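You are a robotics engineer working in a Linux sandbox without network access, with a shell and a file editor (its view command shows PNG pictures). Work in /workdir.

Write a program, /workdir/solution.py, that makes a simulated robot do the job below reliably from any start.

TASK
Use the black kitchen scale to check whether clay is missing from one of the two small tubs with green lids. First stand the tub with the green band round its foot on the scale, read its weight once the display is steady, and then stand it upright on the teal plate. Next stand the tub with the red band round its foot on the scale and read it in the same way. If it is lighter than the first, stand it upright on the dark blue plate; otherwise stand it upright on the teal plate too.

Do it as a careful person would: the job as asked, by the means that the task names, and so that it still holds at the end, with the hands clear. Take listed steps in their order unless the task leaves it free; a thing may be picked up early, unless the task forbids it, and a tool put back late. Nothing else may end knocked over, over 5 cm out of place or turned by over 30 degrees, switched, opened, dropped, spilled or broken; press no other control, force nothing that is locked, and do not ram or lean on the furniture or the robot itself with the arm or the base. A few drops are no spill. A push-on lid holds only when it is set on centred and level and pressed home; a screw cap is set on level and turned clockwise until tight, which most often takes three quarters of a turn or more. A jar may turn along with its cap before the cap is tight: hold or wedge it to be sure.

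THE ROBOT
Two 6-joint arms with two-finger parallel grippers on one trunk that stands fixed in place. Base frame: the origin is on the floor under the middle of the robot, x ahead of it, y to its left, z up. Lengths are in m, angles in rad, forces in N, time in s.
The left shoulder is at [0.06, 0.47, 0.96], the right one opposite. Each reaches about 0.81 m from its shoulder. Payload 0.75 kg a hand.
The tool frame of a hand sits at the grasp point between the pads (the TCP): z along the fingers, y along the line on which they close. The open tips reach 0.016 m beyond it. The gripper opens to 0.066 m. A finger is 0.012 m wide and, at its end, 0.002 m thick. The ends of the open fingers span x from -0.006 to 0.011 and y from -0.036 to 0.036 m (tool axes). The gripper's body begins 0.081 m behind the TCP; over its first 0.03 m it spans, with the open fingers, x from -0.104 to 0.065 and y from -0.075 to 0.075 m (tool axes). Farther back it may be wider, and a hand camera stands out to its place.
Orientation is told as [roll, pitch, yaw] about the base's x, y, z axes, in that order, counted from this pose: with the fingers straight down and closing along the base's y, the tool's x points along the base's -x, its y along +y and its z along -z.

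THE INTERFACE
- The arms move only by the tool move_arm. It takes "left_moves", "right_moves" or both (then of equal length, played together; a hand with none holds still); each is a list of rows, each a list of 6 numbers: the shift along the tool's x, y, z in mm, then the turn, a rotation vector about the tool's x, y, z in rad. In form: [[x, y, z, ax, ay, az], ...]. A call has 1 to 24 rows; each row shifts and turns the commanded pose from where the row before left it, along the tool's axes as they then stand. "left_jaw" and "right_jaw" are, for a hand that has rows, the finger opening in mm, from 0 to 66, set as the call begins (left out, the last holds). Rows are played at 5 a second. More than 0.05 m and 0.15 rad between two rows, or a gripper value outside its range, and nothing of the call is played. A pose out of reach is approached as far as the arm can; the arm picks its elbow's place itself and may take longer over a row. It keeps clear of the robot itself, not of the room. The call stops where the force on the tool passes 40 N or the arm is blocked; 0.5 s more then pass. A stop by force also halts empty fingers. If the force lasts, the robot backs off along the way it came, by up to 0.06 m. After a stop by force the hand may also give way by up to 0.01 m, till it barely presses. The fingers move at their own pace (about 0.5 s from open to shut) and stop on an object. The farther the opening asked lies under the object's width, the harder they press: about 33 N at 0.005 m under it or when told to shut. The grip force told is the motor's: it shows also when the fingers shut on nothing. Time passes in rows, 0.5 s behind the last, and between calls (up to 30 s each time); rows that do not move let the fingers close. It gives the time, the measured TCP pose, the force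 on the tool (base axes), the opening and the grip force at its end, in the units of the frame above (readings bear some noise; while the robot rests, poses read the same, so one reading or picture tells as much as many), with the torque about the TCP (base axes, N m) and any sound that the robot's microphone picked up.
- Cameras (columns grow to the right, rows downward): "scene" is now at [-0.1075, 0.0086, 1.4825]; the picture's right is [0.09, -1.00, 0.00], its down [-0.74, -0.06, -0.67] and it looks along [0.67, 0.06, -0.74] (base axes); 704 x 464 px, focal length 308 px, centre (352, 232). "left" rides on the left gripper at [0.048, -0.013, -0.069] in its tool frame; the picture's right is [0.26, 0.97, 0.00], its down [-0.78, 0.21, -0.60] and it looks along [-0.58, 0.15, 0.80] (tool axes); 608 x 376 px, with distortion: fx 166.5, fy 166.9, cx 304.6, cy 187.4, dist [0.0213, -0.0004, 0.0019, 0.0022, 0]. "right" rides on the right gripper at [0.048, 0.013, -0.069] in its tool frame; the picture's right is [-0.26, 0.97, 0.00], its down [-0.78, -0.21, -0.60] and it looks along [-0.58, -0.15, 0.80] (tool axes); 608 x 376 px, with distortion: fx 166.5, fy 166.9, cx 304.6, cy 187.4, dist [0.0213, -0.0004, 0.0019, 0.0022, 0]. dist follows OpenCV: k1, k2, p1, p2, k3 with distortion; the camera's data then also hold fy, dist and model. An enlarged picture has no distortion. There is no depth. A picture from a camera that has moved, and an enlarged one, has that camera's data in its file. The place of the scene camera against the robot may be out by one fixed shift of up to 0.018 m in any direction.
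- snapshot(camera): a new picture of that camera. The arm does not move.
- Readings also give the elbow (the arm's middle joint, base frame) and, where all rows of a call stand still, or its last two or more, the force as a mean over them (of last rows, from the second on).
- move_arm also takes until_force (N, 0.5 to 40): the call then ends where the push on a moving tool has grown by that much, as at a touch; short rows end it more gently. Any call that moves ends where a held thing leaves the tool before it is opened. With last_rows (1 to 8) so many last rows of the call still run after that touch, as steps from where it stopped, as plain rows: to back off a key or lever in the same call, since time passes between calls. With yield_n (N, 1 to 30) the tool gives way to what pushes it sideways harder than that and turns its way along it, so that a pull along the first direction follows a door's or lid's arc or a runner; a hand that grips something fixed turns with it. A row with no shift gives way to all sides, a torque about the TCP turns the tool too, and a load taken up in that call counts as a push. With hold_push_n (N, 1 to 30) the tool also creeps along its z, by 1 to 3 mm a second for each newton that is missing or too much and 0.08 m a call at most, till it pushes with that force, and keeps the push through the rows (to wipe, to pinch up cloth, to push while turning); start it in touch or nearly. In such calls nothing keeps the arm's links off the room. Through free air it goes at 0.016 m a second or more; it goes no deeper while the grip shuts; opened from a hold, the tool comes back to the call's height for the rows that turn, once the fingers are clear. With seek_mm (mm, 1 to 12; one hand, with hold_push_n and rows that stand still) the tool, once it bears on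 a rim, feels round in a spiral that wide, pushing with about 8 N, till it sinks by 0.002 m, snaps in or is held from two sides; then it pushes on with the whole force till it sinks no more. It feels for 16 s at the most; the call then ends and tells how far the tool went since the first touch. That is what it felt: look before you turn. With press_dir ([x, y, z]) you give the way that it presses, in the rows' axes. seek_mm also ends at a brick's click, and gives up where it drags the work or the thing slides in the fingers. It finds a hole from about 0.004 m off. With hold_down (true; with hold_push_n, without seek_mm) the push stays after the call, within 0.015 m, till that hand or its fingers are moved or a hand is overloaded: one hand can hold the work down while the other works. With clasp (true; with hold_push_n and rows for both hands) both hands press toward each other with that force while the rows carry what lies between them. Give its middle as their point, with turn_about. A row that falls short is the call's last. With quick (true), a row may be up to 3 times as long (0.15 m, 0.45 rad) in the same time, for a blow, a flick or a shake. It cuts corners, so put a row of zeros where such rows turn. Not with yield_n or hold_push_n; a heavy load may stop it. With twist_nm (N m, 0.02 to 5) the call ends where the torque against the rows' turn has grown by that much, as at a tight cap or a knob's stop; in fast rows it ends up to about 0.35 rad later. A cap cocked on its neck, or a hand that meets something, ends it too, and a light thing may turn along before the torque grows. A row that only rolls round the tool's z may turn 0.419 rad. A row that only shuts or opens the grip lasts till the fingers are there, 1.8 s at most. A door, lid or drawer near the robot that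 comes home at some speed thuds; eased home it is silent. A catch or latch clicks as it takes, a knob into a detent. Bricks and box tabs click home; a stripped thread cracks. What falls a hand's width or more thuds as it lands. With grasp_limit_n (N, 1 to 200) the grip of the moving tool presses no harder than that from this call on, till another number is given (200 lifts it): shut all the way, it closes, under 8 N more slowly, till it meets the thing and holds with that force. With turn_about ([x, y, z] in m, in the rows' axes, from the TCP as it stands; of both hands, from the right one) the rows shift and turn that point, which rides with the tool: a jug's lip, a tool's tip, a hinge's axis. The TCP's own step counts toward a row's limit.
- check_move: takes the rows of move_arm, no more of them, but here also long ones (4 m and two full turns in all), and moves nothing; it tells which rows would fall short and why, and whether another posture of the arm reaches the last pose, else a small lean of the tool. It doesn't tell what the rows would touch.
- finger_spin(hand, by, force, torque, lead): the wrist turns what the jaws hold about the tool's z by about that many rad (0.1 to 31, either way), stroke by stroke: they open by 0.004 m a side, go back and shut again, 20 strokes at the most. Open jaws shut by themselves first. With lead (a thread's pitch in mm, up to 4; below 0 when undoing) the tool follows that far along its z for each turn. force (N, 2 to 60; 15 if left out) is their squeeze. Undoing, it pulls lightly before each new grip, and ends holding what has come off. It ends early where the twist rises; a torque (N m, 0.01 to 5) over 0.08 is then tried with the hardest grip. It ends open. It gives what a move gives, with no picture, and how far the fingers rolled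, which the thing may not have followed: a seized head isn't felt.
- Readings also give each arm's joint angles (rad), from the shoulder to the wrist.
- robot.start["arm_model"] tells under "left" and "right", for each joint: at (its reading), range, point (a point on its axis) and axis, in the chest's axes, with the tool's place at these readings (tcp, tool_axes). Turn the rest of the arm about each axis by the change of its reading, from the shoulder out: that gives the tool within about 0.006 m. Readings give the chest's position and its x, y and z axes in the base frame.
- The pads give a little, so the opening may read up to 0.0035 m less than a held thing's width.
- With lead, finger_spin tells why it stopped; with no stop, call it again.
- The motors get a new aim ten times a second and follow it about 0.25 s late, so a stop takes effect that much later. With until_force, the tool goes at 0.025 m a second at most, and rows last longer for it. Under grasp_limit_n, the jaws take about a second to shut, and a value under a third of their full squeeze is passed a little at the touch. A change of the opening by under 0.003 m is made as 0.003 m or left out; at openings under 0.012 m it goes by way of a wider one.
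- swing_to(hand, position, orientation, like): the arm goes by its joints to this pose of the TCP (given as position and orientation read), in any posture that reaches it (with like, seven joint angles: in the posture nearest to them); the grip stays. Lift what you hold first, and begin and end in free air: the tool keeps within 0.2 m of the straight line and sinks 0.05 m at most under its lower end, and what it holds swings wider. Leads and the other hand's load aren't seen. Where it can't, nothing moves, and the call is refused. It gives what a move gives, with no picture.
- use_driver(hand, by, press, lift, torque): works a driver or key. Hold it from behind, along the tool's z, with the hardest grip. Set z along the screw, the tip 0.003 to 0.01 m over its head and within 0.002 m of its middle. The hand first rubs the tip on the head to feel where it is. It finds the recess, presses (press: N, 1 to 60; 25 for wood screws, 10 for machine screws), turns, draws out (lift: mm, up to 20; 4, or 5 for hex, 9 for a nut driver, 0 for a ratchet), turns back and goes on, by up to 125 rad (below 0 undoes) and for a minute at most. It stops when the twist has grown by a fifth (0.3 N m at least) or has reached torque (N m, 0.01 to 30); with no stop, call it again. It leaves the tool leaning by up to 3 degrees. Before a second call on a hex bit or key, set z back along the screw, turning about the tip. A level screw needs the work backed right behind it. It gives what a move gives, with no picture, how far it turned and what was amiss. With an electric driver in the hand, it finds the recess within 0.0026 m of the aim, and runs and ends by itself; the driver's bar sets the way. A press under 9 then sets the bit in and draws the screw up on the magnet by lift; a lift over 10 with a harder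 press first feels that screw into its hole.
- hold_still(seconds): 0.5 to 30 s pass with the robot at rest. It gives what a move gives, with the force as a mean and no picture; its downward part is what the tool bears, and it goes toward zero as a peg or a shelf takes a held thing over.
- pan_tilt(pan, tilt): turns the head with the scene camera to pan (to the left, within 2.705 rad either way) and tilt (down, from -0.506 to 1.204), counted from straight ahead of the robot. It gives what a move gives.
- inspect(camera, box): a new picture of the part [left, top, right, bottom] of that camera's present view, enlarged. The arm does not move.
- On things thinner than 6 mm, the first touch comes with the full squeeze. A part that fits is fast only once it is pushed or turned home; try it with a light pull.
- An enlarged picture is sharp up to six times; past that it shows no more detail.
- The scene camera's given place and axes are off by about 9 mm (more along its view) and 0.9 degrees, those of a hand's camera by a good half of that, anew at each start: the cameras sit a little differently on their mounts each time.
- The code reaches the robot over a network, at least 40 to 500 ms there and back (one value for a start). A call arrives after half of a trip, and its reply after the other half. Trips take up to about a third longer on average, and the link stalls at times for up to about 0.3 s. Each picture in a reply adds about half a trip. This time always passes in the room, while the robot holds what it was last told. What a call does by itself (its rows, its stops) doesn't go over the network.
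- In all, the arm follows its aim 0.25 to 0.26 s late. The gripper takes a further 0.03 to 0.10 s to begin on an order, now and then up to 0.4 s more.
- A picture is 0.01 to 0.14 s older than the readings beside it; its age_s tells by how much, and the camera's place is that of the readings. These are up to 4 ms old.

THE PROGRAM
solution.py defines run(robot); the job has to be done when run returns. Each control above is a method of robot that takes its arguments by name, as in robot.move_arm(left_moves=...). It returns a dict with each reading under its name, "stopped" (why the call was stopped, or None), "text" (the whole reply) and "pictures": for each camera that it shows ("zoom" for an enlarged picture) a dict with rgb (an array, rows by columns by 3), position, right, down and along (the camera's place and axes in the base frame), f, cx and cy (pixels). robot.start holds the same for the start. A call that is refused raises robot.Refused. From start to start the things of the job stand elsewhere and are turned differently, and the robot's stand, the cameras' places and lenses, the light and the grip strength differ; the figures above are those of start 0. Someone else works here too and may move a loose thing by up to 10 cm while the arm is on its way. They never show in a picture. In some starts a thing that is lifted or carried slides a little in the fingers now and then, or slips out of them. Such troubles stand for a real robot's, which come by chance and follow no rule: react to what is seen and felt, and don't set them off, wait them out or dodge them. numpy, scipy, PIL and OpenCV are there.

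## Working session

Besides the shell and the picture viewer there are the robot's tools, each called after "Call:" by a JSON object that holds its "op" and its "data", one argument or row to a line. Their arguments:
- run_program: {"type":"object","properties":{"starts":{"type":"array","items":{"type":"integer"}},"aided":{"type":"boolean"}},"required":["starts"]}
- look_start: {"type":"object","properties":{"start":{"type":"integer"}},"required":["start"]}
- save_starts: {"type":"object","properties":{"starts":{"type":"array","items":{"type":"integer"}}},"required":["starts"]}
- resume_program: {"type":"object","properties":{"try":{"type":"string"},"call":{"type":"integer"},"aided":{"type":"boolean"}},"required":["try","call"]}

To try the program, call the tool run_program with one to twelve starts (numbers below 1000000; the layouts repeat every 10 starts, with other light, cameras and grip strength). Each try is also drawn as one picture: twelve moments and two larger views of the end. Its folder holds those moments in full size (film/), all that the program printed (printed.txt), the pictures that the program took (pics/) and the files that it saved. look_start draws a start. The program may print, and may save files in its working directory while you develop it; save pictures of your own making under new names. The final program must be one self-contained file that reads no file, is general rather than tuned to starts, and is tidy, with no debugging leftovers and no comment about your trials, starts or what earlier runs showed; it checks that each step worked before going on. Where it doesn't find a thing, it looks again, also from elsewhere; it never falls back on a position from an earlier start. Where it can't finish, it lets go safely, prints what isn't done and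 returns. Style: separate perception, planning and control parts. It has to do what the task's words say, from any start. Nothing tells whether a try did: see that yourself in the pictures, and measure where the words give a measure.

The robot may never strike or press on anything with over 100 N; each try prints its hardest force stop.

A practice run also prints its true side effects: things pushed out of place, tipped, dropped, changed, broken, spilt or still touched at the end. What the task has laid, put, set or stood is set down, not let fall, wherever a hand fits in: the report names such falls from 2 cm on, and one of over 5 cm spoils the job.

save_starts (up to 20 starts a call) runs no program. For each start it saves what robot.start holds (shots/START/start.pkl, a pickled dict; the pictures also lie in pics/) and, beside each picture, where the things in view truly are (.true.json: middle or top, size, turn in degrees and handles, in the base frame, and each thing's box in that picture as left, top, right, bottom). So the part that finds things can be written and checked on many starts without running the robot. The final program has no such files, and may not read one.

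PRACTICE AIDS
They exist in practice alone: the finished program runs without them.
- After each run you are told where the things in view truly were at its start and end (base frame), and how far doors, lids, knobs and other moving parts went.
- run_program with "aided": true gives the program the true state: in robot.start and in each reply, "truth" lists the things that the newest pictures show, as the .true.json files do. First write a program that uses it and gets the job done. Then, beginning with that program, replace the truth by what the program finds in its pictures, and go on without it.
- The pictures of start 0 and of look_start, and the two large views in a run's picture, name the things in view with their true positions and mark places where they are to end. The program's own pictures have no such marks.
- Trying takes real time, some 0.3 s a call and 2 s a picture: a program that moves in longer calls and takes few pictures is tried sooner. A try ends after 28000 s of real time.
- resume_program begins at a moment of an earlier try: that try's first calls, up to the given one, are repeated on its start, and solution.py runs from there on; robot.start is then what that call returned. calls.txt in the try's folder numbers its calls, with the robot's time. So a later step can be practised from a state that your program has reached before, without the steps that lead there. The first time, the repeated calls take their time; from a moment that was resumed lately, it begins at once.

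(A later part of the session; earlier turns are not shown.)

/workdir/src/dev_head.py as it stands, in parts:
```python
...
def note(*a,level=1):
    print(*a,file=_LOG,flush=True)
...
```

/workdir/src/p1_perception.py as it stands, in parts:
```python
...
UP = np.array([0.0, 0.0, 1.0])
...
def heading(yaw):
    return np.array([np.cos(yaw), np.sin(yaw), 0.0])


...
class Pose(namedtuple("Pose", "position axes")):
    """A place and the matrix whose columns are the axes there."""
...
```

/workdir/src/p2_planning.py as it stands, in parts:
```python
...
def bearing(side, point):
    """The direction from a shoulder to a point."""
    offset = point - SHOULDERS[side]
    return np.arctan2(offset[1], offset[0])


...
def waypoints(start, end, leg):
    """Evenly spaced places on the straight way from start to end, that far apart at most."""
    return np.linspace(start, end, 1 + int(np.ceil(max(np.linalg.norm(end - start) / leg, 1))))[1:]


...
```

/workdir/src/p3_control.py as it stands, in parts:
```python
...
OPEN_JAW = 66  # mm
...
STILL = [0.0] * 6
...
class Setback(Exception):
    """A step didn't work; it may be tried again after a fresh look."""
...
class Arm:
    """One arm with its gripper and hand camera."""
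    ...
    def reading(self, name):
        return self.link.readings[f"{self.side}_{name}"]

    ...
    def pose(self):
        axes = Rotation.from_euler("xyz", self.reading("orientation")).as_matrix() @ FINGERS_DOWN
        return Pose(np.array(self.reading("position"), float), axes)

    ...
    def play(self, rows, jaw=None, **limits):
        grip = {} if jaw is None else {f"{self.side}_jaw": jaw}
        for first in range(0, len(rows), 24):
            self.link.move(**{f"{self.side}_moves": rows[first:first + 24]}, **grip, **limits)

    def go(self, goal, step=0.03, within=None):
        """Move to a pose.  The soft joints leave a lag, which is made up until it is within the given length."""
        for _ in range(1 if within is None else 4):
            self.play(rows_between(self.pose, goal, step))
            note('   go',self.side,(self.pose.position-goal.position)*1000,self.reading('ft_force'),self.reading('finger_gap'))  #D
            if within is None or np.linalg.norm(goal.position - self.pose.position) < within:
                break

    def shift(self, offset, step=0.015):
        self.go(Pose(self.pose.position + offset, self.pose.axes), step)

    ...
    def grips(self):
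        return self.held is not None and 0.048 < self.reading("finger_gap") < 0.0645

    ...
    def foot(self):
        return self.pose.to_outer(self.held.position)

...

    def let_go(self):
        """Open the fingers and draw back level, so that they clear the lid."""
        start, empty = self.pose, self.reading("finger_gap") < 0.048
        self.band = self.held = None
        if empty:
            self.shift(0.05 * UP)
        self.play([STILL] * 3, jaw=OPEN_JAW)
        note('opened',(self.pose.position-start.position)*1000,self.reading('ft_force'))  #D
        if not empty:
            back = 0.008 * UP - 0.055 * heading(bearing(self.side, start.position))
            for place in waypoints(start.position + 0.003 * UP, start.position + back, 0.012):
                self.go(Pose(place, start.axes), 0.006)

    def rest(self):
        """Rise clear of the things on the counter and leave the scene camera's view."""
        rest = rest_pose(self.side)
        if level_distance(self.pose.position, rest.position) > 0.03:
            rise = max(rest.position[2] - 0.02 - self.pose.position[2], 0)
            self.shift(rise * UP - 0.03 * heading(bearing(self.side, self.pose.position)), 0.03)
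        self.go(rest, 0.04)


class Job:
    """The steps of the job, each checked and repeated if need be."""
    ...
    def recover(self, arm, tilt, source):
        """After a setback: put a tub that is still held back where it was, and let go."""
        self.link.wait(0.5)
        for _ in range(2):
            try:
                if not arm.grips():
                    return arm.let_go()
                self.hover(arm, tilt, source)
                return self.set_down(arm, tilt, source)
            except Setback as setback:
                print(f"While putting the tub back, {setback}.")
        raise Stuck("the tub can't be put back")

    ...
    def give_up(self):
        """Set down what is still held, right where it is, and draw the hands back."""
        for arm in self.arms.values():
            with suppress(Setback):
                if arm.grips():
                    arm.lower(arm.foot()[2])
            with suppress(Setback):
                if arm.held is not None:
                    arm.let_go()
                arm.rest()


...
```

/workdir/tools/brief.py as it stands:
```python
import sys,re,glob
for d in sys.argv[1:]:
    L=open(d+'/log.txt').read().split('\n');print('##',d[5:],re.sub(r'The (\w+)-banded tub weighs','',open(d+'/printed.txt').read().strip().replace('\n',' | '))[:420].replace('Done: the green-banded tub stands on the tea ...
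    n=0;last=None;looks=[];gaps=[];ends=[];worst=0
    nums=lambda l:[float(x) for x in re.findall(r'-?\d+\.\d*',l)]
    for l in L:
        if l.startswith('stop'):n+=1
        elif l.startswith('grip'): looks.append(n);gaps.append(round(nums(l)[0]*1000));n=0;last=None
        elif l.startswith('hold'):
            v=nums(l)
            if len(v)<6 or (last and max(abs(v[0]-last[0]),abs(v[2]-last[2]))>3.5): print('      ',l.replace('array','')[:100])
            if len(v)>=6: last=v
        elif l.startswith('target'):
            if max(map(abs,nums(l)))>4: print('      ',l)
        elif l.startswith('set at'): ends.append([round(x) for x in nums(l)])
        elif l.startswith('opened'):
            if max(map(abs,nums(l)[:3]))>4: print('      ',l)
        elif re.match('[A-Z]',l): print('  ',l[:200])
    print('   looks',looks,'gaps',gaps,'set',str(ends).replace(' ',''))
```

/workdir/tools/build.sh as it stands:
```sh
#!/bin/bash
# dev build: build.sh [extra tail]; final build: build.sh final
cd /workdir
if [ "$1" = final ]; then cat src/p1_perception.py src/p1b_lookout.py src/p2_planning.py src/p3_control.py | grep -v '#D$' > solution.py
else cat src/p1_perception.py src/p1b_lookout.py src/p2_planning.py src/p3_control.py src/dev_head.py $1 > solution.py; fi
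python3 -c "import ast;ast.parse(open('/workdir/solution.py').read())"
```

Call:
{"op": "run_program", "data": {
  "starts": [28,30,32,33,34,36,37,39]
}}

```text
start 28: the program ran to its end; ended at 243 s after 242 calls; force stops 0; side effects: none; picture: runs/012_start28/film.png
truly, at the start (base frame, m): modelling clay tub middle [0.43, 0.19, 0.929], turned 90.0 degrees; kitchen scale pan top [0.48, 0.012, 0.918], turned -180.0 degrees; side plate middle [0.48, 0.33, 0.911], turned 90.0 degrees; modelling clay tub middle [0.43, -0.12, 0.929], turned 90.0 degrees; side plate middle [0.48, -0.25, 0.911], turned 90.0 degrees; lid middle [0.43, 0.19, 0.956], turned 90.0 degrees; lid middle [0.43, -0.12, 0.956], turned 90.0 degrees; kitchen scale tare button middle [0.425, 0.116, 0.919], slid to -0.0 (shut 0.0, open 0.002); kitchen scale middle [0.48, 0.03, 0.909], turned -180.0 degrees; rice cooker heat dial middle [0.633, 0.11, 0.952], turned to 210.0 degrees (shut 210.0, open 0.0); side plate middle [0.485, -0.45, 0.911], turned 90.0 degrees; slow cooker heat dial middle [0.633, -0.32, 0.952], turned to 210.0 degrees (shut 210.0, open 0.0)
truly, at the end (base frame, m): modelling clay tub middle [0.483, 0.329, 0.934], turned 111.0 degrees; kitchen scale pan top [0.48, 0.012, 0.918], turned -180.0 degrees; side plate middle [0.48, 0.33, 0.911], turned 90.0 degrees; modelling clay tub middle [0.481, -0.254, 0.934], turned 74.0 degrees; side plate middle [0.48, -0.25, 0.911], turned 90.0 degrees; crust crumb middle [0.445, -0.58, 0.903], turned 165.0 degrees; crust crumb middle [0.46, -0.625, 0.903], turned 50.0 degrees; crust crumb middle [0.49, -0.6, 0.903], turned 100.0 degrees; side plate middle [0.485, -0.45, 0.911], turned 90.0 degrees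; sponge middle [0.46, 0.67, 0.916]; crust crumb middle [0.505, -0.64, 0.903], turned -140.0 degrees; stirring stick middle [0.416, -0.75, 0.904], turned 90.0 degrees; lid middle [0.483, 0.329, 0.961], turned 111.0 degrees; lid middle [0.481, -0.254, 0.961], turned 74.0 degrees; stand mixer beater middle [0.65, 0.52, 1.031], turned to 0.0 degrees (shut 0.0, open 180.0); cereal bowl middle [0.46, 0.82, 0.929], turned 90.0 degrees
truly, parts that move: kitchen scale tare button slides from 0 (shut) to 2 (open) mm: -0 at the start, -0 to -0 on the way, -0 at the end; rice cooker heat dial turns from 210 (shut) to 0 (open) degrees: 210 at the start, 210 to 210 on the way, 210 at the end; slow cooker heat dial turns from 210 (shut) to 0 (open) degrees: 210 at the start, 210 to 210 on the way, 210 at the end; stand mixer head turns from 0 (shut) to 50 (open) degrees: -0 at the start, -0 to -0 on the way, -0 at the end; stand mixer beater turns from 0 (shut) to 180 (open) degrees: 0 at the start, 0 to 0 on the way, 0 at the end; dishwasher start button slides from 0 (shut) to 2 (open) mm: -0 at the start, -0 to -0 on the way, -0 at the end; utensil drawer slides from 0 (shut) to 390 (open) mm: 0 at the start, 0 to 0 on the way, 0 at the end; left top counter drawer slides from 0 (shut) to 390 (open) mm: 0 at the start, 0 to 0 on the way, 0 at the end
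The green-banded tub weighs 106 g.
The red-banded tub weighs 36 g.
Done: the green-banded tub stands on the teal plate, and the red-banded one on the blue plate.

start 30: the program ran to its end; ended at 229 s after 240 calls; force stops 0; side effects: none; picture: runs/012_start30/film.png
truly, at the start (base frame, m): modelling clay tub middle [0.38, 0.19, 0.929], turned 90.0 degrees; kitchen scale pan top [0.43, 0.012, 0.918], turned 180.0 degrees; side plate middle [0.375, 0.369, 0.911], turned -5.0 degrees; modelling clay tub middle [0.38, -0.12, 0.929], turned 90.0 degrees; side plate middle [0.43, -0.25, 0.911], turned 90.0 degrees; lid middle [0.38, 0.19, 0.956], turned 90.0 degrees; lid middle [0.38, -0.12, 0.956], turned 90.0 degrees; kitchen scale tare button middle [0.375, 0.116, 0.919], slid to -0.0 (shut 0.0, open 0.002); kitchen scale middle [0.43, 0.03, 0.909], turned 180.0 degrees; rice cooker heat dial middle [0.583, 0.11, 0.952], turned to 210.0 degrees (shut 210.0, open 0.0); slow cooker heat dial middle [0.583, -0.32, 0.952], turned to 210.0 degrees (shut 210.0, open 0.0); rice cooker lid middle [0.713, 0.11, 1.115], turned -90.0 degrees; side plate middle [0.435, -0.45, 0.911], turned 90.0 degrees; rice cooker middle [0.713, 0.11, 0.995], turned -90.0 degrees
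truly, at the end (base frame, m): modelling clay tub middle [0.374, 0.371, 0.934], turned 114.0 degrees; kitchen scale pan top [0.43, 0.012, 0.918], turned -180.0 degrees; side plate middle [0.375, 0.369, 0.911], turned -5.0 degrees; modelling clay tub middle [0.43, -0.25, 0.934], turned 72.0 degrees; side plate middle [0.43, -0.25, 0.911], turned 90.0 degrees; crust crumb middle [0.395, -0.58, 0.903], turned 165.0 degrees; lid middle [0.374, 0.371, 0.961], turned 114.0 degrees; crust crumb middle [0.41, -0.625, 0.903], turned 50.0 degrees; crust crumb middle [0.44, -0.6, 0.903], turned 100.0 degrees; side plate middle [0.435, -0.45, 0.911], turned 90.0 degrees; sponge middle [0.41, 0.67, 0.916]; crust crumb middle [0.455, -0.64, 0.903], turned -140.0 degrees; stirring stick middle [0.366, -0.75, 0.904], turned 90.0 degrees; stand mixer beater middle [0.6, 0.52, 1.031], turned to 0.0 degrees (shut 0.0, open 180.0); mixer bowl middle [0.6, 0.502, 1.016], turned -90.0 degrees; cereal bowl middle [0.45, -0.8, 0.929], turned 90.0 degrees
truly, parts that move: kitchen scale tare button slides from 0 (shut) to 2 (open) mm: -0 at the start, -0 to -0 on the way, -0 at the end; rice cooker heat dial turns from 210 (shut) to 0 (open) degrees: 210 at the start, 210 to 210 on the way, 210 at the end; slow cooker heat dial turns from 210 (shut) to 0 (open) degrees: 210 at the start, 210 to 210 on the way, 210 at the end; stand mixer head turns from 0 (shut) to 50 (open) degrees: -0 at the start, -0 to -0 on the way, -0 at the end; stand mixer beater turns from 0 (shut) to 180 (open) degrees: 0 at the start, 0 to 0 on the way, 0 at the end; utensil drawer slides from 0 (shut) to 390 (open) mm: 0 at the start, 0 to 0 on the way, 0 at the end; left top counter drawer slides from 0 (shut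) to 390 (open) mm: 0 at the start, 0 to 0 on the way, 0 at the end; gadget drawer slides from 0 (shut) to 390 (open) mm: 0 at the start, 0 to 0 on the way, 0 at the end
The green-banded tub weighs 106 g.
The red-banded tub weighs 36 g.
Done: the green-banded tub stands on the teal plate, and the red-banded one on the blue plate.

start 32: the program ran to its end; ended at 250 s after 247 calls; force stops 0; side effects: none; picture: runs/012_start32/film.png
truly, at the start (base frame, m): modelling clay tub middle [0.38, 0.24, 0.929], turned 90.0 degrees; kitchen scale pan top [0.43, 0.062, 0.918], turned -180.0 degrees; side plate middle [0.377, 0.415, 0.911], turned 4.0 degrees; modelling clay tub middle [0.38, -0.07, 0.929], turned 90.0 degrees; side plate middle [0.43, -0.2, 0.911], turned 90.0 degrees; lid middle [0.38, 0.24, 0.956], turned 90.0 degrees; lid middle [0.38, -0.07, 0.956], turned 90.0 degrees; kitchen scale tare button middle [0.375, 0.166, 0.919], slid to -0.0 (shut 0.0, open 0.002); kitchen scale middle [0.43, 0.08, 0.909], turned -180.0 degrees; rice cooker heat dial middle [0.583, 0.16, 0.952], turned to 210.0 degrees (shut 210.0, open 0.0); slow cooker heat dial middle [0.583, -0.27, 0.952], turned to 210.0 degrees (shut 210.0, open 0.0); rice cooker lid middle [0.713, 0.16, 1.115], turned -90.0 degrees; side plate middle [0.435, -0.4, 0.911], turned 90.0 degrees; utensil drawer middle [0.531, -0.027, 0.745], slid to 0.0 (shut 0.0, open 0.39); rice cooker middle [0.713, 0.16, 0.995], turned -90.0 degrees
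truly, at the end (base frame, m): modelling clay tub middle [0.376, 0.413, 0.934], turned 115.0 degrees; kitchen scale pan top [0.43, 0.062, 0.918], turned -180.0 degrees; side plate middle [0.377, 0.415, 0.911], turned 4.0 degrees; modelling clay tub middle [0.432, -0.2, 0.934], turned 82.0 degrees; side plate middle [0.43, -0.2, 0.911], turned 90.0 degrees; lid middle [0.376, 0.413, 0.961], turned 115.0 degrees; crust crumb middle [0.395, -0.53, 0.903], turned 165.0 degrees; crust crumb middle [0.41, -0.575, 0.903], turned 50.0 degrees; crust crumb middle [0.44, -0.55, 0.903], turned 100.0 degrees; crust crumb middle [0.455, -0.59, 0.903], turned -140.0 degrees; stirring stick middle [0.366, -0.7, 0.904], turned 90.0 degrees; side plate middle [0.435, -0.4, 0.911], turned 90.0 degrees; sponge middle [0.41, 0.72, 0.916]; cereal bowl middle [0.45, -0.75, 0.929], turned 90.0 degrees; stand mixer beater middle [0.6, 0.57, 1.031], turned to 0.0 degrees (shut 0.0, open 180.0); mixer bowl middle [0.6, 0.552, 1.016], turned -90.0 degrees
truly, parts that move: kitchen scale tare button slides from 0 (shut) to 2 (open) mm: -0 at the start, -0 to -0 on the way, -0 at the end; rice cooker heat dial turns from 210 (shut) to 0 (open) degrees: 210 at the start, 210 to 210 on the way, 210 at the end; slow cooker heat dial turns from 210 (shut) to 0 (open) degrees: 210 at the start, 210 to 210 on the way, 210 at the end; utensil drawer slides from 0 (shut) to 390 (open) mm: 0 at the start, 0 to 0 on the way, 0 at the end; stand mixer head turns from 0 (shut) to 50 (open) degrees: -0 at the start, -0 to -0 on the way, -0 at the end; stand mixer beater turns from 0 (shut) to 180 (open) degrees: 0 at the start, 0 to 0 on the way, 0 at the end; left top counter drawer slides from 0 (shut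) to 390 (open) mm: 0 at the start, 0 to 0 on the way, 0 at the end; sandwich press plate turns from 0 (shut) to 100 (open) degrees: -0 at the start, -0 to -0 on the way, -0 at the end
The green-banded tub weighs 106 g.
The red-banded tub weighs 36 g.
Done: the green-banded tub stands on the teal plate, and the red-banded one on the blue plate.

start 33: the program ran to its end; ended at 237 s after 244 calls; force stops 0; side effects: none; picture: runs/012_start33/film.png
truly, at the start (base frame, m): modelling clay tub middle [0.38, 0.24, 0.929], turned 90.0 degrees; kitchen scale pan top [0.43, 0.062, 0.918], turned 180.0 degrees; side plate middle [0.377, 0.446, 0.911], turned 3.0 degrees; modelling clay tub middle [0.38, -0.07, 0.929], turned 90.0 degrees; side plate middle [0.43, -0.2, 0.911], turned 90.0 degrees; lid middle [0.38, 0.24, 0.956], turned 90.0 degrees; kitchen scale tare button middle [0.375, 0.166, 0.919], slid to -0.0 (shut 0.0, open 0.002); crust crumb middle [0.395, -0.53, 0.903], turned 165.0 degrees; side plate middle [0.435, -0.4, 0.911], turned 90.0 degrees; crust crumb middle [0.41, -0.575, 0.903], turned 50.0 degrees; crust crumb middle [0.44, -0.55, 0.903], turned 100.0 degrees; crust crumb middle [0.455, -0.59, 0.903], turned -140.0 degrees; kitchen scale middle [0.43, 0.08, 0.909], turned 180.0 degrees; rice cooker heat dial middle [0.583, 0.16, 0.952], turned to 210.0 degrees (shut 210.0, open 0.0); stirring stick middle [0.366, -0.7, 0.904], turned 90.0 degrees; cereal bowl middle [0.45, -0.75, 0.929], turned 90.0 degrees
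truly, at the end (base frame, m): modelling clay tub middle [0.376, 0.45, 0.934], turned 121.0 degrees; kitchen scale pan top [0.43, 0.062, 0.918], turned -180.0 degrees; side plate middle [0.377, 0.446, 0.911], turned 3.0 degrees; modelling clay tub middle [0.437, -0.202, 0.934], turned 83.0 degrees; side plate middle [0.43, -0.2, 0.911], turned 90.0 degrees; lid middle [0.376, 0.45, 0.961], turned 121.0 degrees; crust crumb middle [0.395, -0.53, 0.903], turned 165.0 degrees; crust crumb middle [0.41, -0.575, 0.903], turned 50.0 degrees; crust crumb middle [0.44, -0.55, 0.903], turned 100.0 degrees; stirring stick middle [0.366, -0.7, 0.904], turned 90.0 degrees; crust crumb middle [0.455, -0.59, 0.903], turned -140.0 degrees; sponge middle [0.41, 0.72, 0.916]; side plate middle [0.435, -0.4, 0.911], turned 90.0 degrees; cereal bowl middle [0.45, -0.75, 0.929], turned 90.0 degrees; stand mixer beater middle [0.6, 0.57, 1.031], turned to 0.0 degrees (shut 0.0, open 180.0); mixer bowl middle [0.6, 0.552, 1.016], turned -90.0 degrees
truly, parts that move: kitchen scale tare button slides from 0 (shut) to 2 (open) mm: -0 at the start, -0 to -0 on the way, -0 at the end; rice cooker heat dial turns from 210 (shut) to 0 (open) degrees: 210 at the start, 210 to 210 on the way, 210 at the end; stand mixer beater turns from 0 (shut) to 180 (open) degrees: 0 at the start, 0 to 0 on the way, 0 at the end; utensil drawer slides from 0 (shut) to 390 (open) mm: 0 at the start, 0 to 0 on the way, 0 at the end; left top counter drawer slides from 0 (shut) to 390 (open) mm: 0 at the start, 0 to 0 on the way, 0 at the end; slow cooker heat dial turns from 210 (shut) to 0 (open) degrees: 210 at the start, 210 to 210 on the way, 210 at the end; stand mixer head turns from 0 (shut) to 50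 (open) degrees: -0 at the start, -0 to -0 on the way, -0 at the end; sandwich press plate turns from 0 (shut) to 100 (open) degrees: -0 at the start, -0 to -0 on the way, -0 at the end
The green-banded tub weighs 106 g.
The red-banded tub weighs 36 g.
Done: the green-banded tub stands on the teal plate, and the red-banded one on the blue plate.

start 34: the program ran to its end; ended at 218 s after 244 calls; force stops 0; side effects: none; picture: runs/012_start34/film.png
truly, at the start (base frame, m): modelling clay tub middle [0.43, 0.19, 0.929], turned 90.0 degrees; kitchen scale pan top [0.48, 0.012, 0.918], turned 180.0 degrees; side plate middle [0.419, 0.384, 0.911], turned -89.0 degrees; modelling clay tub middle [0.43, -0.12, 0.929], turned 90.0 degrees; side plate middle [0.48, -0.25, 0.911], turned 90.0 degrees; lid middle [0.43, -0.12, 0.956], turned 90.0 degrees; cereal bowl middle [0.46, 0.82, 0.929], turned 90.0 degrees; sponge middle [0.46, 0.67, 0.916]; kitchen scale middle [0.48, 0.03, 0.909], turned 180.0 degrees; measuring jug middle [0.47, 1.03, 0.972], turned -90.0 degrees; lid middle [0.43, 0.19, 0.956], turned 90.0 degrees; blender speed dial middle [0.667, 0.87, 0.985], turned to 0.0 degrees (shut 0.0, open 120.0); stand mixer beater middle [0.65, 0.52, 1.031], turned to 0.0 degrees (shut 0.0, open 180.0); mixer bowl middle [0.65, 0.502, 1.016], turned -90.0 degrees; rice cooker heat dial middle [0.633, 0.11, 0.952], turned to 210.0 degrees (shut 210.0, open 0.0)
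truly, at the end (base frame, m): modelling clay tub middle [0.424, 0.385, 0.934], turned 116.0 degrees; kitchen scale pan top [0.48, 0.012, 0.918], turned 180.0 degrees; side plate middle [0.419, 0.384, 0.911], turned -89.0 degrees; modelling clay tub middle [0.481, -0.252, 0.934], turned 75.0 degrees; side plate middle [0.48, -0.25, 0.911], turned 90.0 degrees; crust crumb middle [0.445, -0.58, 0.903], turned 165.0 degrees; lid middle [0.424, 0.385, 0.961], turned 116.0 degrees; crust crumb middle [0.46, -0.625, 0.903], turned 50.0 degrees; crust crumb middle [0.49, -0.6, 0.903], turned 100.0 degrees; side plate middle [0.485, -0.45, 0.911], turned 90.0 degrees; sponge middle [0.46, 0.67, 0.916]; crust crumb middle [0.505, -0.64, 0.903], turned -140.0 degrees; stirring stick middle [0.416, -0.75, 0.904], turned 90.0 degrees; cereal bowl middle [0.5, -0.8, 0.929], turned 90.0 degrees; cereal bowl middle [0.46, 0.82, 0.929], turned 90.0 degrees; stand mixer beater middle [0.65, 0.52, 1.031], turned to 0.0 degrees (shut 0.0, open 180.0)
truly, parts that move: blender speed dial turns from 0 (shut) to 120 (open) degrees: 0 at the start, 0 to 0 on the way, 0 at the end; stand mixer beater turns from 0 (shut) to 180 (open) degrees: 0 at the start, 0 to 0 on the way, 0 at the end; rice cooker heat dial turns from 210 (shut) to 0 (open) degrees: 210 at the start, 210 to 210 on the way, 210 at the end; stand mixer head turns from 0 (shut) to 50 (open) degrees: -0 at the start, -0 to -0 on the way, -0 at the end; dishwasher start button slides from 0 (shut) to 2 (open) mm: -0 at the start, -0 to -0 on the way, -0 at the end; slow cooker heat dial turns from 210 (shut) to 0 (open) degrees: 210 at the start, 210 to 210 on the way, 210 at the end; kitchen scale tare button slides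 from 0 (shut) to 2 (open) mm: -0 at the start, -0 to -0 on the way, -0 at the end; utensil drawer slides from 0 (shut) to 390 (open) mm: 0 at the start, 0 to 0 on the way, 0 at the end
The green-banded tub weighs 106 g.
The red-banded tub weighs 36 g.
Done: the green-banded tub stands on the teal plate, and the red-banded one on the blue plate.

start 36: the program ran to its end; ended at 303 s after 242 calls; force stops 0; side effects: none; picture: runs/012_start36/film.png
truly, at the start (base frame, m): modelling clay tub middle [0.43, 0.24, 0.929], turned 90.0 degrees; kitchen scale pan top [0.48, 0.062, 0.918], turned -180.0 degrees; side plate middle [0.43, 0.434, 0.911], turned -176.0 degrees; modelling clay tub middle [0.43, -0.07, 0.929], turned 90.0 degrees; side plate middle [0.48, -0.2, 0.911], turned 90.0 degrees; lid middle [0.43, 0.24, 0.956], turned 90.0 degrees; lid middle [0.43, -0.07, 0.956], turned 90.0 degrees; kitchen scale tare button middle [0.425, 0.166, 0.919], slid to -0.0 (shut 0.0, open 0.002); kitchen scale middle [0.48, 0.08, 0.909], turned -180.0 degrees; rice cooker heat dial middle [0.633, 0.16, 0.952], turned to 210.0 degrees (shut 210.0, open 0.0); slow cooker heat dial middle [0.633, -0.27, 0.952], turned to 210.0 degrees (shut 210.0, open 0.0); side plate middle [0.485, -0.4, 0.911], turned 90.0 degrees; rice cooker lid middle [0.763, 0.16, 1.115], turned -90.0 degrees
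truly, at the end (base frame, m): modelling clay tub middle [0.431, 0.437, 0.934], turned 116.0 degrees; kitchen scale pan top [0.48, 0.062, 0.918], turned 180.0 degrees; side plate middle [0.43, 0.434, 0.911], turned -176.0 degrees; modelling clay tub middle [0.479, -0.203, 0.934], turned 84.0 degrees; side plate middle [0.48, -0.2, 0.911], turned 90.0 degrees; lid middle [0.431, 0.437, 0.961], turned 116.0 degrees; crust crumb middle [0.445, -0.53, 0.903], turned 165.0 degrees; crust crumb middle [0.46, -0.575, 0.903], turned 50.0 degrees; crust crumb middle [0.49, -0.55, 0.903], turned 100.0 degrees; stirring stick middle [0.416, -0.7, 0.904], turned 90.0 degrees; crust crumb middle [0.505, -0.59, 0.903], turned -140.0 degrees; side plate middle [0.485, -0.4, 0.911], turned 90.0 degrees; sponge middle [0.46, 0.72, 0.916]; cereal bowl middle [0.5, -0.75, 0.929], turned 90.0 degrees; stand mixer beater middle [0.65, 0.57, 1.031], turned to 0.0 degrees (shut 0.0, open 180.0); mixer bowl middle [0.65, 0.552, 1.016], turned -90.0 degrees
truly, parts that move: kitchen scale tare button slides from 0 (shut) to 2 (open) mm: -0 at the start, -0 to -0 on the way, -0 at the end; rice cooker heat dial turns from 210 (shut) to 0 (open) degrees: 210 at the start, 210 to 210 on the way, 210 at the end; slow cooker heat dial turns from 210 (shut) to 0 (open) degrees: 210 at the start, 210 to 210 on the way, 210 at the end; stand mixer beater turns from 0 (shut) to 180 (open) degrees: 0 at the start, 0 to 0 on the way, 0 at the end; stand mixer head turns from 0 (shut) to 50 (open) degrees: -0 at the start, -0 to -0 on the way, -0 at the end; utensil drawer slides from 0 (shut) to 390 (open) mm: 0 at the start, 0 to 0 on the way, 0 at the end; left top counter drawer slides from 0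 (shut) to 390 (open) mm: 0 at the start, 0 to 0 on the way, 0 at the end; gadget drawer slides from 0 (shut) to 390 (open) mm: 0 at the start, 0 to 0 on the way, 0 at the end
The green-banded tub weighs 106 g.
The red-banded tub weighs 36 g.
Done: the green-banded tub stands on the teal plate, and the red-banded one on the blue plate.

start 37: the program ran to its end; ended at 247 s after 238 calls; force stops 0; side effects: none; picture: runs/012_start37/film.png
truly, at the start (base frame, m): modelling clay tub middle [0.38, 0.19, 0.929], turned 90.0 degrees; kitchen scale pan top [0.43, 0.012, 0.918], turned -180.0 degrees; side plate middle [0.379, 0.355, 0.911], turned 94.0 degrees; modelling clay tub middle [0.38, -0.12, 0.929], turned 90.0 degrees; side plate middle [0.43, -0.25, 0.911], turned 90.0 degrees; lid middle [0.38, 0.19, 0.956], turned 90.0 degrees; lid middle [0.38, -0.12, 0.956], turned 90.0 degrees; kitchen scale tare button middle [0.375, 0.116, 0.919], slid to -0.0 (shut 0.0, open 0.002); kitchen scale middle [0.43, 0.03, 0.909], turned -180.0 degrees; rice cooker heat dial middle [0.583, 0.11, 0.952], turned to 210.0 degrees (shut 210.0, open 0.0); rice cooker lid middle [0.713, 0.11, 1.115], turned -90.0 degrees; rice cooker middle [0.713, 0.11, 0.995], turned -90.0 degrees; side plate middle [0.435, -0.45, 0.911], turned 90.0 degrees
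truly, at the end (base frame, m): modelling clay tub middle [0.376, 0.358, 0.934], turned 114.0 degrees; kitchen scale pan top [0.43, 0.012, 0.918], turned -180.0 degrees; side plate middle [0.379, 0.355, 0.911], turned 94.0 degrees; modelling clay tub middle [0.437, -0.254, 0.934], turned 71.0 degrees; side plate middle [0.43, -0.25, 0.911], turned 90.0 degrees; crust crumb middle [0.395, -0.58, 0.903], turned 165.0 degrees; crust crumb middle [0.41, -0.625, 0.903], turned 50.0 degrees; lid middle [0.376, 0.358, 0.961], turned 114.0 degrees; sponge middle [0.41, 0.67, 0.916]; crust crumb middle [0.44, -0.6, 0.903], turned 100.0 degrees; side plate middle [0.435, -0.45, 0.911], turned 90.0 degrees; crust crumb middle [0.455, -0.64, 0.903], turned -140.0 degrees; stirring stick middle [0.366, -0.75, 0.904], turned 90.0 degrees; stand mixer beater middle [0.6, 0.52, 1.031], turned to 0.0 degrees (shut 0.0, open 180.0); mixer bowl middle [0.6, 0.502, 1.016], turned -90.0 degrees; cereal bowl middle [0.41, 0.82, 0.929], turned 90.0 degrees
truly, parts that move: kitchen scale tare button slides from 0 (shut) to 2 (open) mm: -0 at the start, -0 to -0 on the way, -0 at the end; rice cooker heat dial turns from 210 (shut) to 0 (open) degrees: 210 at the start, 210 to 210 on the way, 210 at the end; stand mixer beater turns from 0 (shut) to 180 (open) degrees: 0 at the start, 0 to 0 on the way, 0 at the end; stand mixer head turns from 0 (shut) to 50 (open) degrees: -0 at the start, -0 to -0 on the way, -0 at the end; utensil drawer slides from 0 (shut) to 390 (open) mm: 0 at the start, 0 to 0 on the way, 0 at the end; left top counter drawer slides from 0 (shut) to 390 (open) mm: 0 at the start, 0 to 0 on the way, 0 at the end; slow cooker heat dial turns from 210 (shut) to 0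 (open) degrees: 210 at the start, 210 to 210 on the way, 210 at the end; gadget drawer slides from 0 (shut) to 390 (open) mm: 0 at the start, 0 to 0 on the way, 0 at the end
The green-banded tub weighs 106 g.
The red-banded tub weighs 36 g.
Done: the green-banded tub stands on the teal plate, and the red-banded one on the blue plate.

start 39: the program ran to its end; ended at 248 s after 243 calls; force stops 0; side effects: none; picture: runs/012_start39/film.png
truly, at the start (base frame, m): modelling clay tub middle [0.38, 0.19, 0.929], turned 90.0 degrees; kitchen scale pan top [0.43, 0.012, 0.918], turned -180.0 degrees; side plate middle [0.386, 0.395, 0.911], turned -177.0 degrees; modelling clay tub middle [0.38, -0.12, 0.929], turned 90.0 degrees; side plate middle [0.43, -0.25, 0.911], turned 90.0 degrees; lid middle [0.38, 0.19, 0.956], turned 90.0 degrees; lid middle [0.38, -0.12, 0.956], turned 90.0 degrees; kitchen scale tare button middle [0.375, 0.116, 0.919], slid to -0.0 (shut 0.0, open 0.002); kitchen scale middle [0.43, 0.03, 0.909], turned -180.0 degrees; rice cooker heat dial middle [0.583, 0.11, 0.952], turned to 210.0 degrees (shut 210.0, open 0.0); rice cooker lid middle [0.713, 0.11, 1.115], turned -90.0 degrees; slow cooker heat dial middle [0.583, -0.32, 0.952], turned to 210.0 degrees (shut 210.0, open 0.0); utensil drawer middle [0.531, -0.078, 0.745], slid to 0.0 (shut 0.0, open 0.39); rice cooker middle [0.713, 0.11, 0.995], turned -90.0 degrees; mixer bowl middle [0.6, 0.502, 1.016], turned -90.0 degrees
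truly, at the end (base frame, m): modelling clay tub middle [0.386, 0.398, 0.934], turned 121.0 degrees; kitchen scale pan top [0.43, 0.012, 0.918], turned -180.0 degrees; side plate middle [0.386, 0.395, 0.911], turned -177.0 degrees; modelling clay tub middle [0.428, -0.251, 0.934], turned 72.0 degrees; side plate middle [0.43, -0.25, 0.911], turned 90.0 degrees; crust crumb middle [0.395, -0.58, 0.903], turned 165.0 degrees; lid middle [0.386, 0.398, 0.961], turned 121.0 degrees; crust crumb middle [0.41, -0.625, 0.903], turned 50.0 degrees; crust crumb middle [0.44, -0.6, 0.903], turned 100.0 degrees; side plate middle [0.435, -0.45, 0.911], turned 90.0 degrees; sponge middle [0.41, 0.67, 0.916]; crust crumb middle [0.455, -0.64, 0.903], turned -140.0 degrees; stirring stick middle [0.366, -0.75, 0.904], turned 90.0 degrees; stand mixer beater middle [0.6, 0.52, 1.031], turned to 0.0 degrees (shut 0.0, open 180.0); mixer bowl middle [0.6, 0.502, 1.016], turned -90.0 degrees; lid middle [0.428, -0.251, 0.961], turned 72.0 degrees
truly, parts that move: kitchen scale tare button slides from 0 (shut) to 2 (open) mm: -0 at the start, -0 to -0 on the way, -0 at the end; rice cooker heat dial turns from 210 (shut) to 0 (open) degrees: 210 at the start, 210 to 210 on the way, 210 at the end; slow cooker heat dial turns from 210 (shut) to 0 (open) degrees: 210 at the start, 210 to 210 on the way, 210 at the end; utensil drawer slides from 0 (shut) to 390 (open) mm: 0 at the start, 0 to 0 on the way, 0 at the end; stand mixer head turns from 0 (shut) to 50 (open) degrees: -0 at the start, -0 to -0 on the way, -0 at the end; stand mixer beater turns from 0 (shut) to 180 (open) degrees: 0 at the start, 0 to 0 on the way, 0 at the end; left top counter drawer slides from 0 (shut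) to 390 (open) mm: 0 at the start, 0 to 0 on the way, 0 at the end; gadget drawer slides from 0 (shut) to 390 (open) mm: 0 at the start, 0 to 0 on the way, 0 at the end
The green-banded tub weighs 106 g.
The red-banded tub weighs 36 g.
Done: the green-banded tub stands on the teal plate, and the red-banded one on the blue plate.
```

```bash
cd /workdir; python3 tools/brief.py runs/012_*
```

```text
## 012_start28  106 g. |  36 g. | Done blue plate.
   looks [6, 6, 7, 5] gaps [58, 58, 58, 58] set [[-1,-2,2],[1,-1,2],[1,2,0],[0,-1,4]]
## 012_start30  106 g. |  36 g. | Done blue plate.
   looks [6, 5, 5, 5] gaps [58, 58, 58, 58] set [[0,-1,2],[-1,1,0],[0,2,0],[0,0,2]]
## 012_start32  106 g. |  36 g. | Done blue plate.
       hold (([ 6.4, -0.1, -4.9]), ([-6.7, -6.5])) 0.0598
   RIGHTING -5.7 29.8
   looks [7, 5, 5, 5] gaps [58, 58, 58, 58] set [[3,-3,0],[0,0,1],[2,-1,2],[1,0,3]]
## 012_start33  106 g. |  36 g. | Done blue plate.
   looks [5, 5, 5, 5] gaps [58, 58, 58, 58] set [[2,-4,4],[-1,1,-4],[2,-2,1],[2,-2,3]]
## 012_start34  106 g. |  36 g. | Done blue plate.
       hold (([11.4, -0.5, -8.6]), ([-15.6,  -3.3])) 0.0593
   RIGHTING -17.9 31.1
   looks [6, 5, 6, 5] gaps [58, 58, 57, 58] set [[-1,-1,6],[0,0,1],[2,1,3],[0,1,0]]
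## 012_start36  106 g. |  36 g. | Done blue plate.
   looks [6, 5, 5, 5] gaps [58, 58, 58, 58] set [[3,-4,1],[0,0,-1],[2,-2,2],[1,-1,1]]
## 012_start37  106 g. |  36 g. | Done blue plate.
   looks [5, 5, 6, 6] gaps [57, 58, 58, 58] set [[0,-2,-2],[0,0,2],[1,4,6],[0,-1,0]]
## 012_start39  106 g. |  36 g. | Done blue plate.
   looks [6, 5, 6, 5] gaps [58, 58, 58, 58] set [[1,-2,0],[0,0,0],[0,1,1],[1,0,0]]
```

```bash
cd /workdir; for d in runs/009_* runs/011_* runs/012_*; do echo -n "${d#runs/} "; grep -m1 '==== green scale' $d/log.txt | sed 's/.*tub \(\[[^]]*\]\).*/\1/' | tr '\n' ' '; grep -m1 '==== red scale' $d/log.txt | sed 's/.*tub \(\[[^]]*\]\).*/\1/' | tr '\n' ' '; awk '/^====/{k=$2$3} /^hold/{ if ($NF>0.0590 && !(k in s)) {s[k]=1; printf "slide@%s(%d) ", k, n[k]} n[k]++ }' $d/log.txt; echo; done; du -sh runs; df -h . | tail -1
```

```text
009_start1 [359.5 233.9 894.8] [358.2 -76.6 893. ] slide@greenscale(1) 
009_start10 [397.3 195.7 909. ] [ 395.4 -114.7  908.3] 
009_start4 [431.6 198.8 889.9] [ 434.6 -111.7  890.7] 
009_start5 [387.2 217.1 875.9] [386.1 -93.1 884.8] 
009_start6 [435.2 258.8 891.4] [439.2 -51.8 891.4] 
009_start7 [373.1 177.6 884.2] [ 369.9 -132.9  885.9] 
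009_start8 [424.7 214.3 898.3] [431.6 -96.1 899.4] 
009_start9 [381.  185.6 896.3] [ 383.3 -124.7  896.7] 
011_start21 [392.5 238.3 912.1] [394.  -72.2 911.6] 
011_start25 [393.1 243.  877.1] [394.7 -67.4 879.1] 
011_start28 [418.9 187.2 901. ] [ 415.4 -123.   897.7] slide@greenscale(1) 
012_start28 [418.9 187.2 901. ] [ 415.4 -122.9  897.7] 
012_start30 [386.9 206.6 906.3] [ 387.3 -103.9  904.9] 
012_start32 [380.4 244.4 902. ] [379.9 -66.4 902.8] slide@greenscale(3) 
012_start33 [390.7 244.9 902.4] [393.8 -65.5 899. ] 
012_start34 [444.5 174.4 907.8] [ 441.9 -136.4  908.8] slide@greenscale(4) 
012_start36 [447.8 233.5 892. ] [445.4 -76.9 892.4] 
012_start37 [363.5 185.  905.9] [ 366.3 -125.5  910.5] 
012_start39 [372.6 194.7 896.2] [ 371.7 -116.   897.4] 
1.3G	runs
/dev/vda        252G  2.8G   79G   4% /
```

```bash
cd /workdir; python3 - <<'EOF'
s=open('src/p3_control.py').read()
a=s.index("    def let_go(self):");b=s.index("    def rest(self):")
s=s[:a]+'''    def open(self):
        self.band = self.held = None
        self.play([STILL] * 3, jaw=OPEN_JAW)

    def let_go(self):
        """Open the fingers and draw back level, so that they clear the lid."""
        start = self.pose
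        self.open()
        note('opened',(self.pose.position-start.position)*1000,self.reading('ft_force'))  #D
        back = 0.008 * UP - 0.055 * heading(bearing(self.side, start.position))
        for place in waypoints(start.position + 0.003 * UP, start.position + back, 0.012):
            self.go(Pose(place, start.axes), 0.006)

    def back_out(self):
        """Open the fingers and rise straight up, since a tub may be anywhere near them."""
        self.open()
        self.shift(0.06 * UP, 0.01)

'''+s[b:]
s=s.replace('''        return self.held is not None and 0.048 < self.reading("finger_gap") < 0.0645''','''        return self.held is not None and 0.053 < self.reading("finger_gap") < 0.0635''')
s=s.replace('''                if not arm.grips():
                    return arm.let_go()
''','''                if not arm.grips():
                    return arm.back_out()
''')
s=s.replace('''                if arm.held is not None:
                    arm.let_go()
                arm.rest()''','''                arm.back_out()
                arm.rest()''')
open('src/p3_control.py','w').write(s)
EOF
cat > src/dev_inj.py <<'EOF'


_run=run
def run(robot):
    rng=np.random.default_rng(int(abs(robot.start['left_position'][0]*1e4+robot.start['right_position'][1]*1e6)))
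    st=dict(n=0,slip=int(rng.integers(2,38)),tub=int(rng.integers(0,4)),stand=int(rng.integers(0,4)),k=0)
    ch=Arm.check_hold
    def check_hold(self):
        st['n']+=1
        if st['n']==st['slip']:
            note('INJECT slip at',self.foot()*1000)
            back=[float(x) for x in 8*heading(rng.uniform(0,6.28))@self.pose.axes]+[0,0,0]
            self.play([back]*2,jaw=66)
            if rng.random()<0.5: self.play([STILL]*5,jaw=0)
            note('INJECT gap',self.reading('finger_gap'))
            raise Setback('injected slip')
        return ch(self)
    Arm.check_hold=check_hold
    ca=Job.carry
    def carry(self,arm,tilt,band,name,aside):
        d=lambda:rng.uniform(0.04,0.1)*heading(rng.uniform(1.2,5.1))
        if st['k']==st['tub']:
            e=d();self.tubs[band]=self.tubs[band]+e;note('INJECT tub belief',e*1000)
        if st['k']==st['stand']:
            e=d();self.stands[name]=Pose(self.stands[name].position+e,self.stands[name].axes);note('INJECT stand belief',name,e*1000)
        st['k']+=1
        return ca(self,arm,tilt,band,name,aside)
    Job.carry=carry
    _run(robot)
EOF
tools/build.sh src/dev_inj.py
```

```text
(no output)
```

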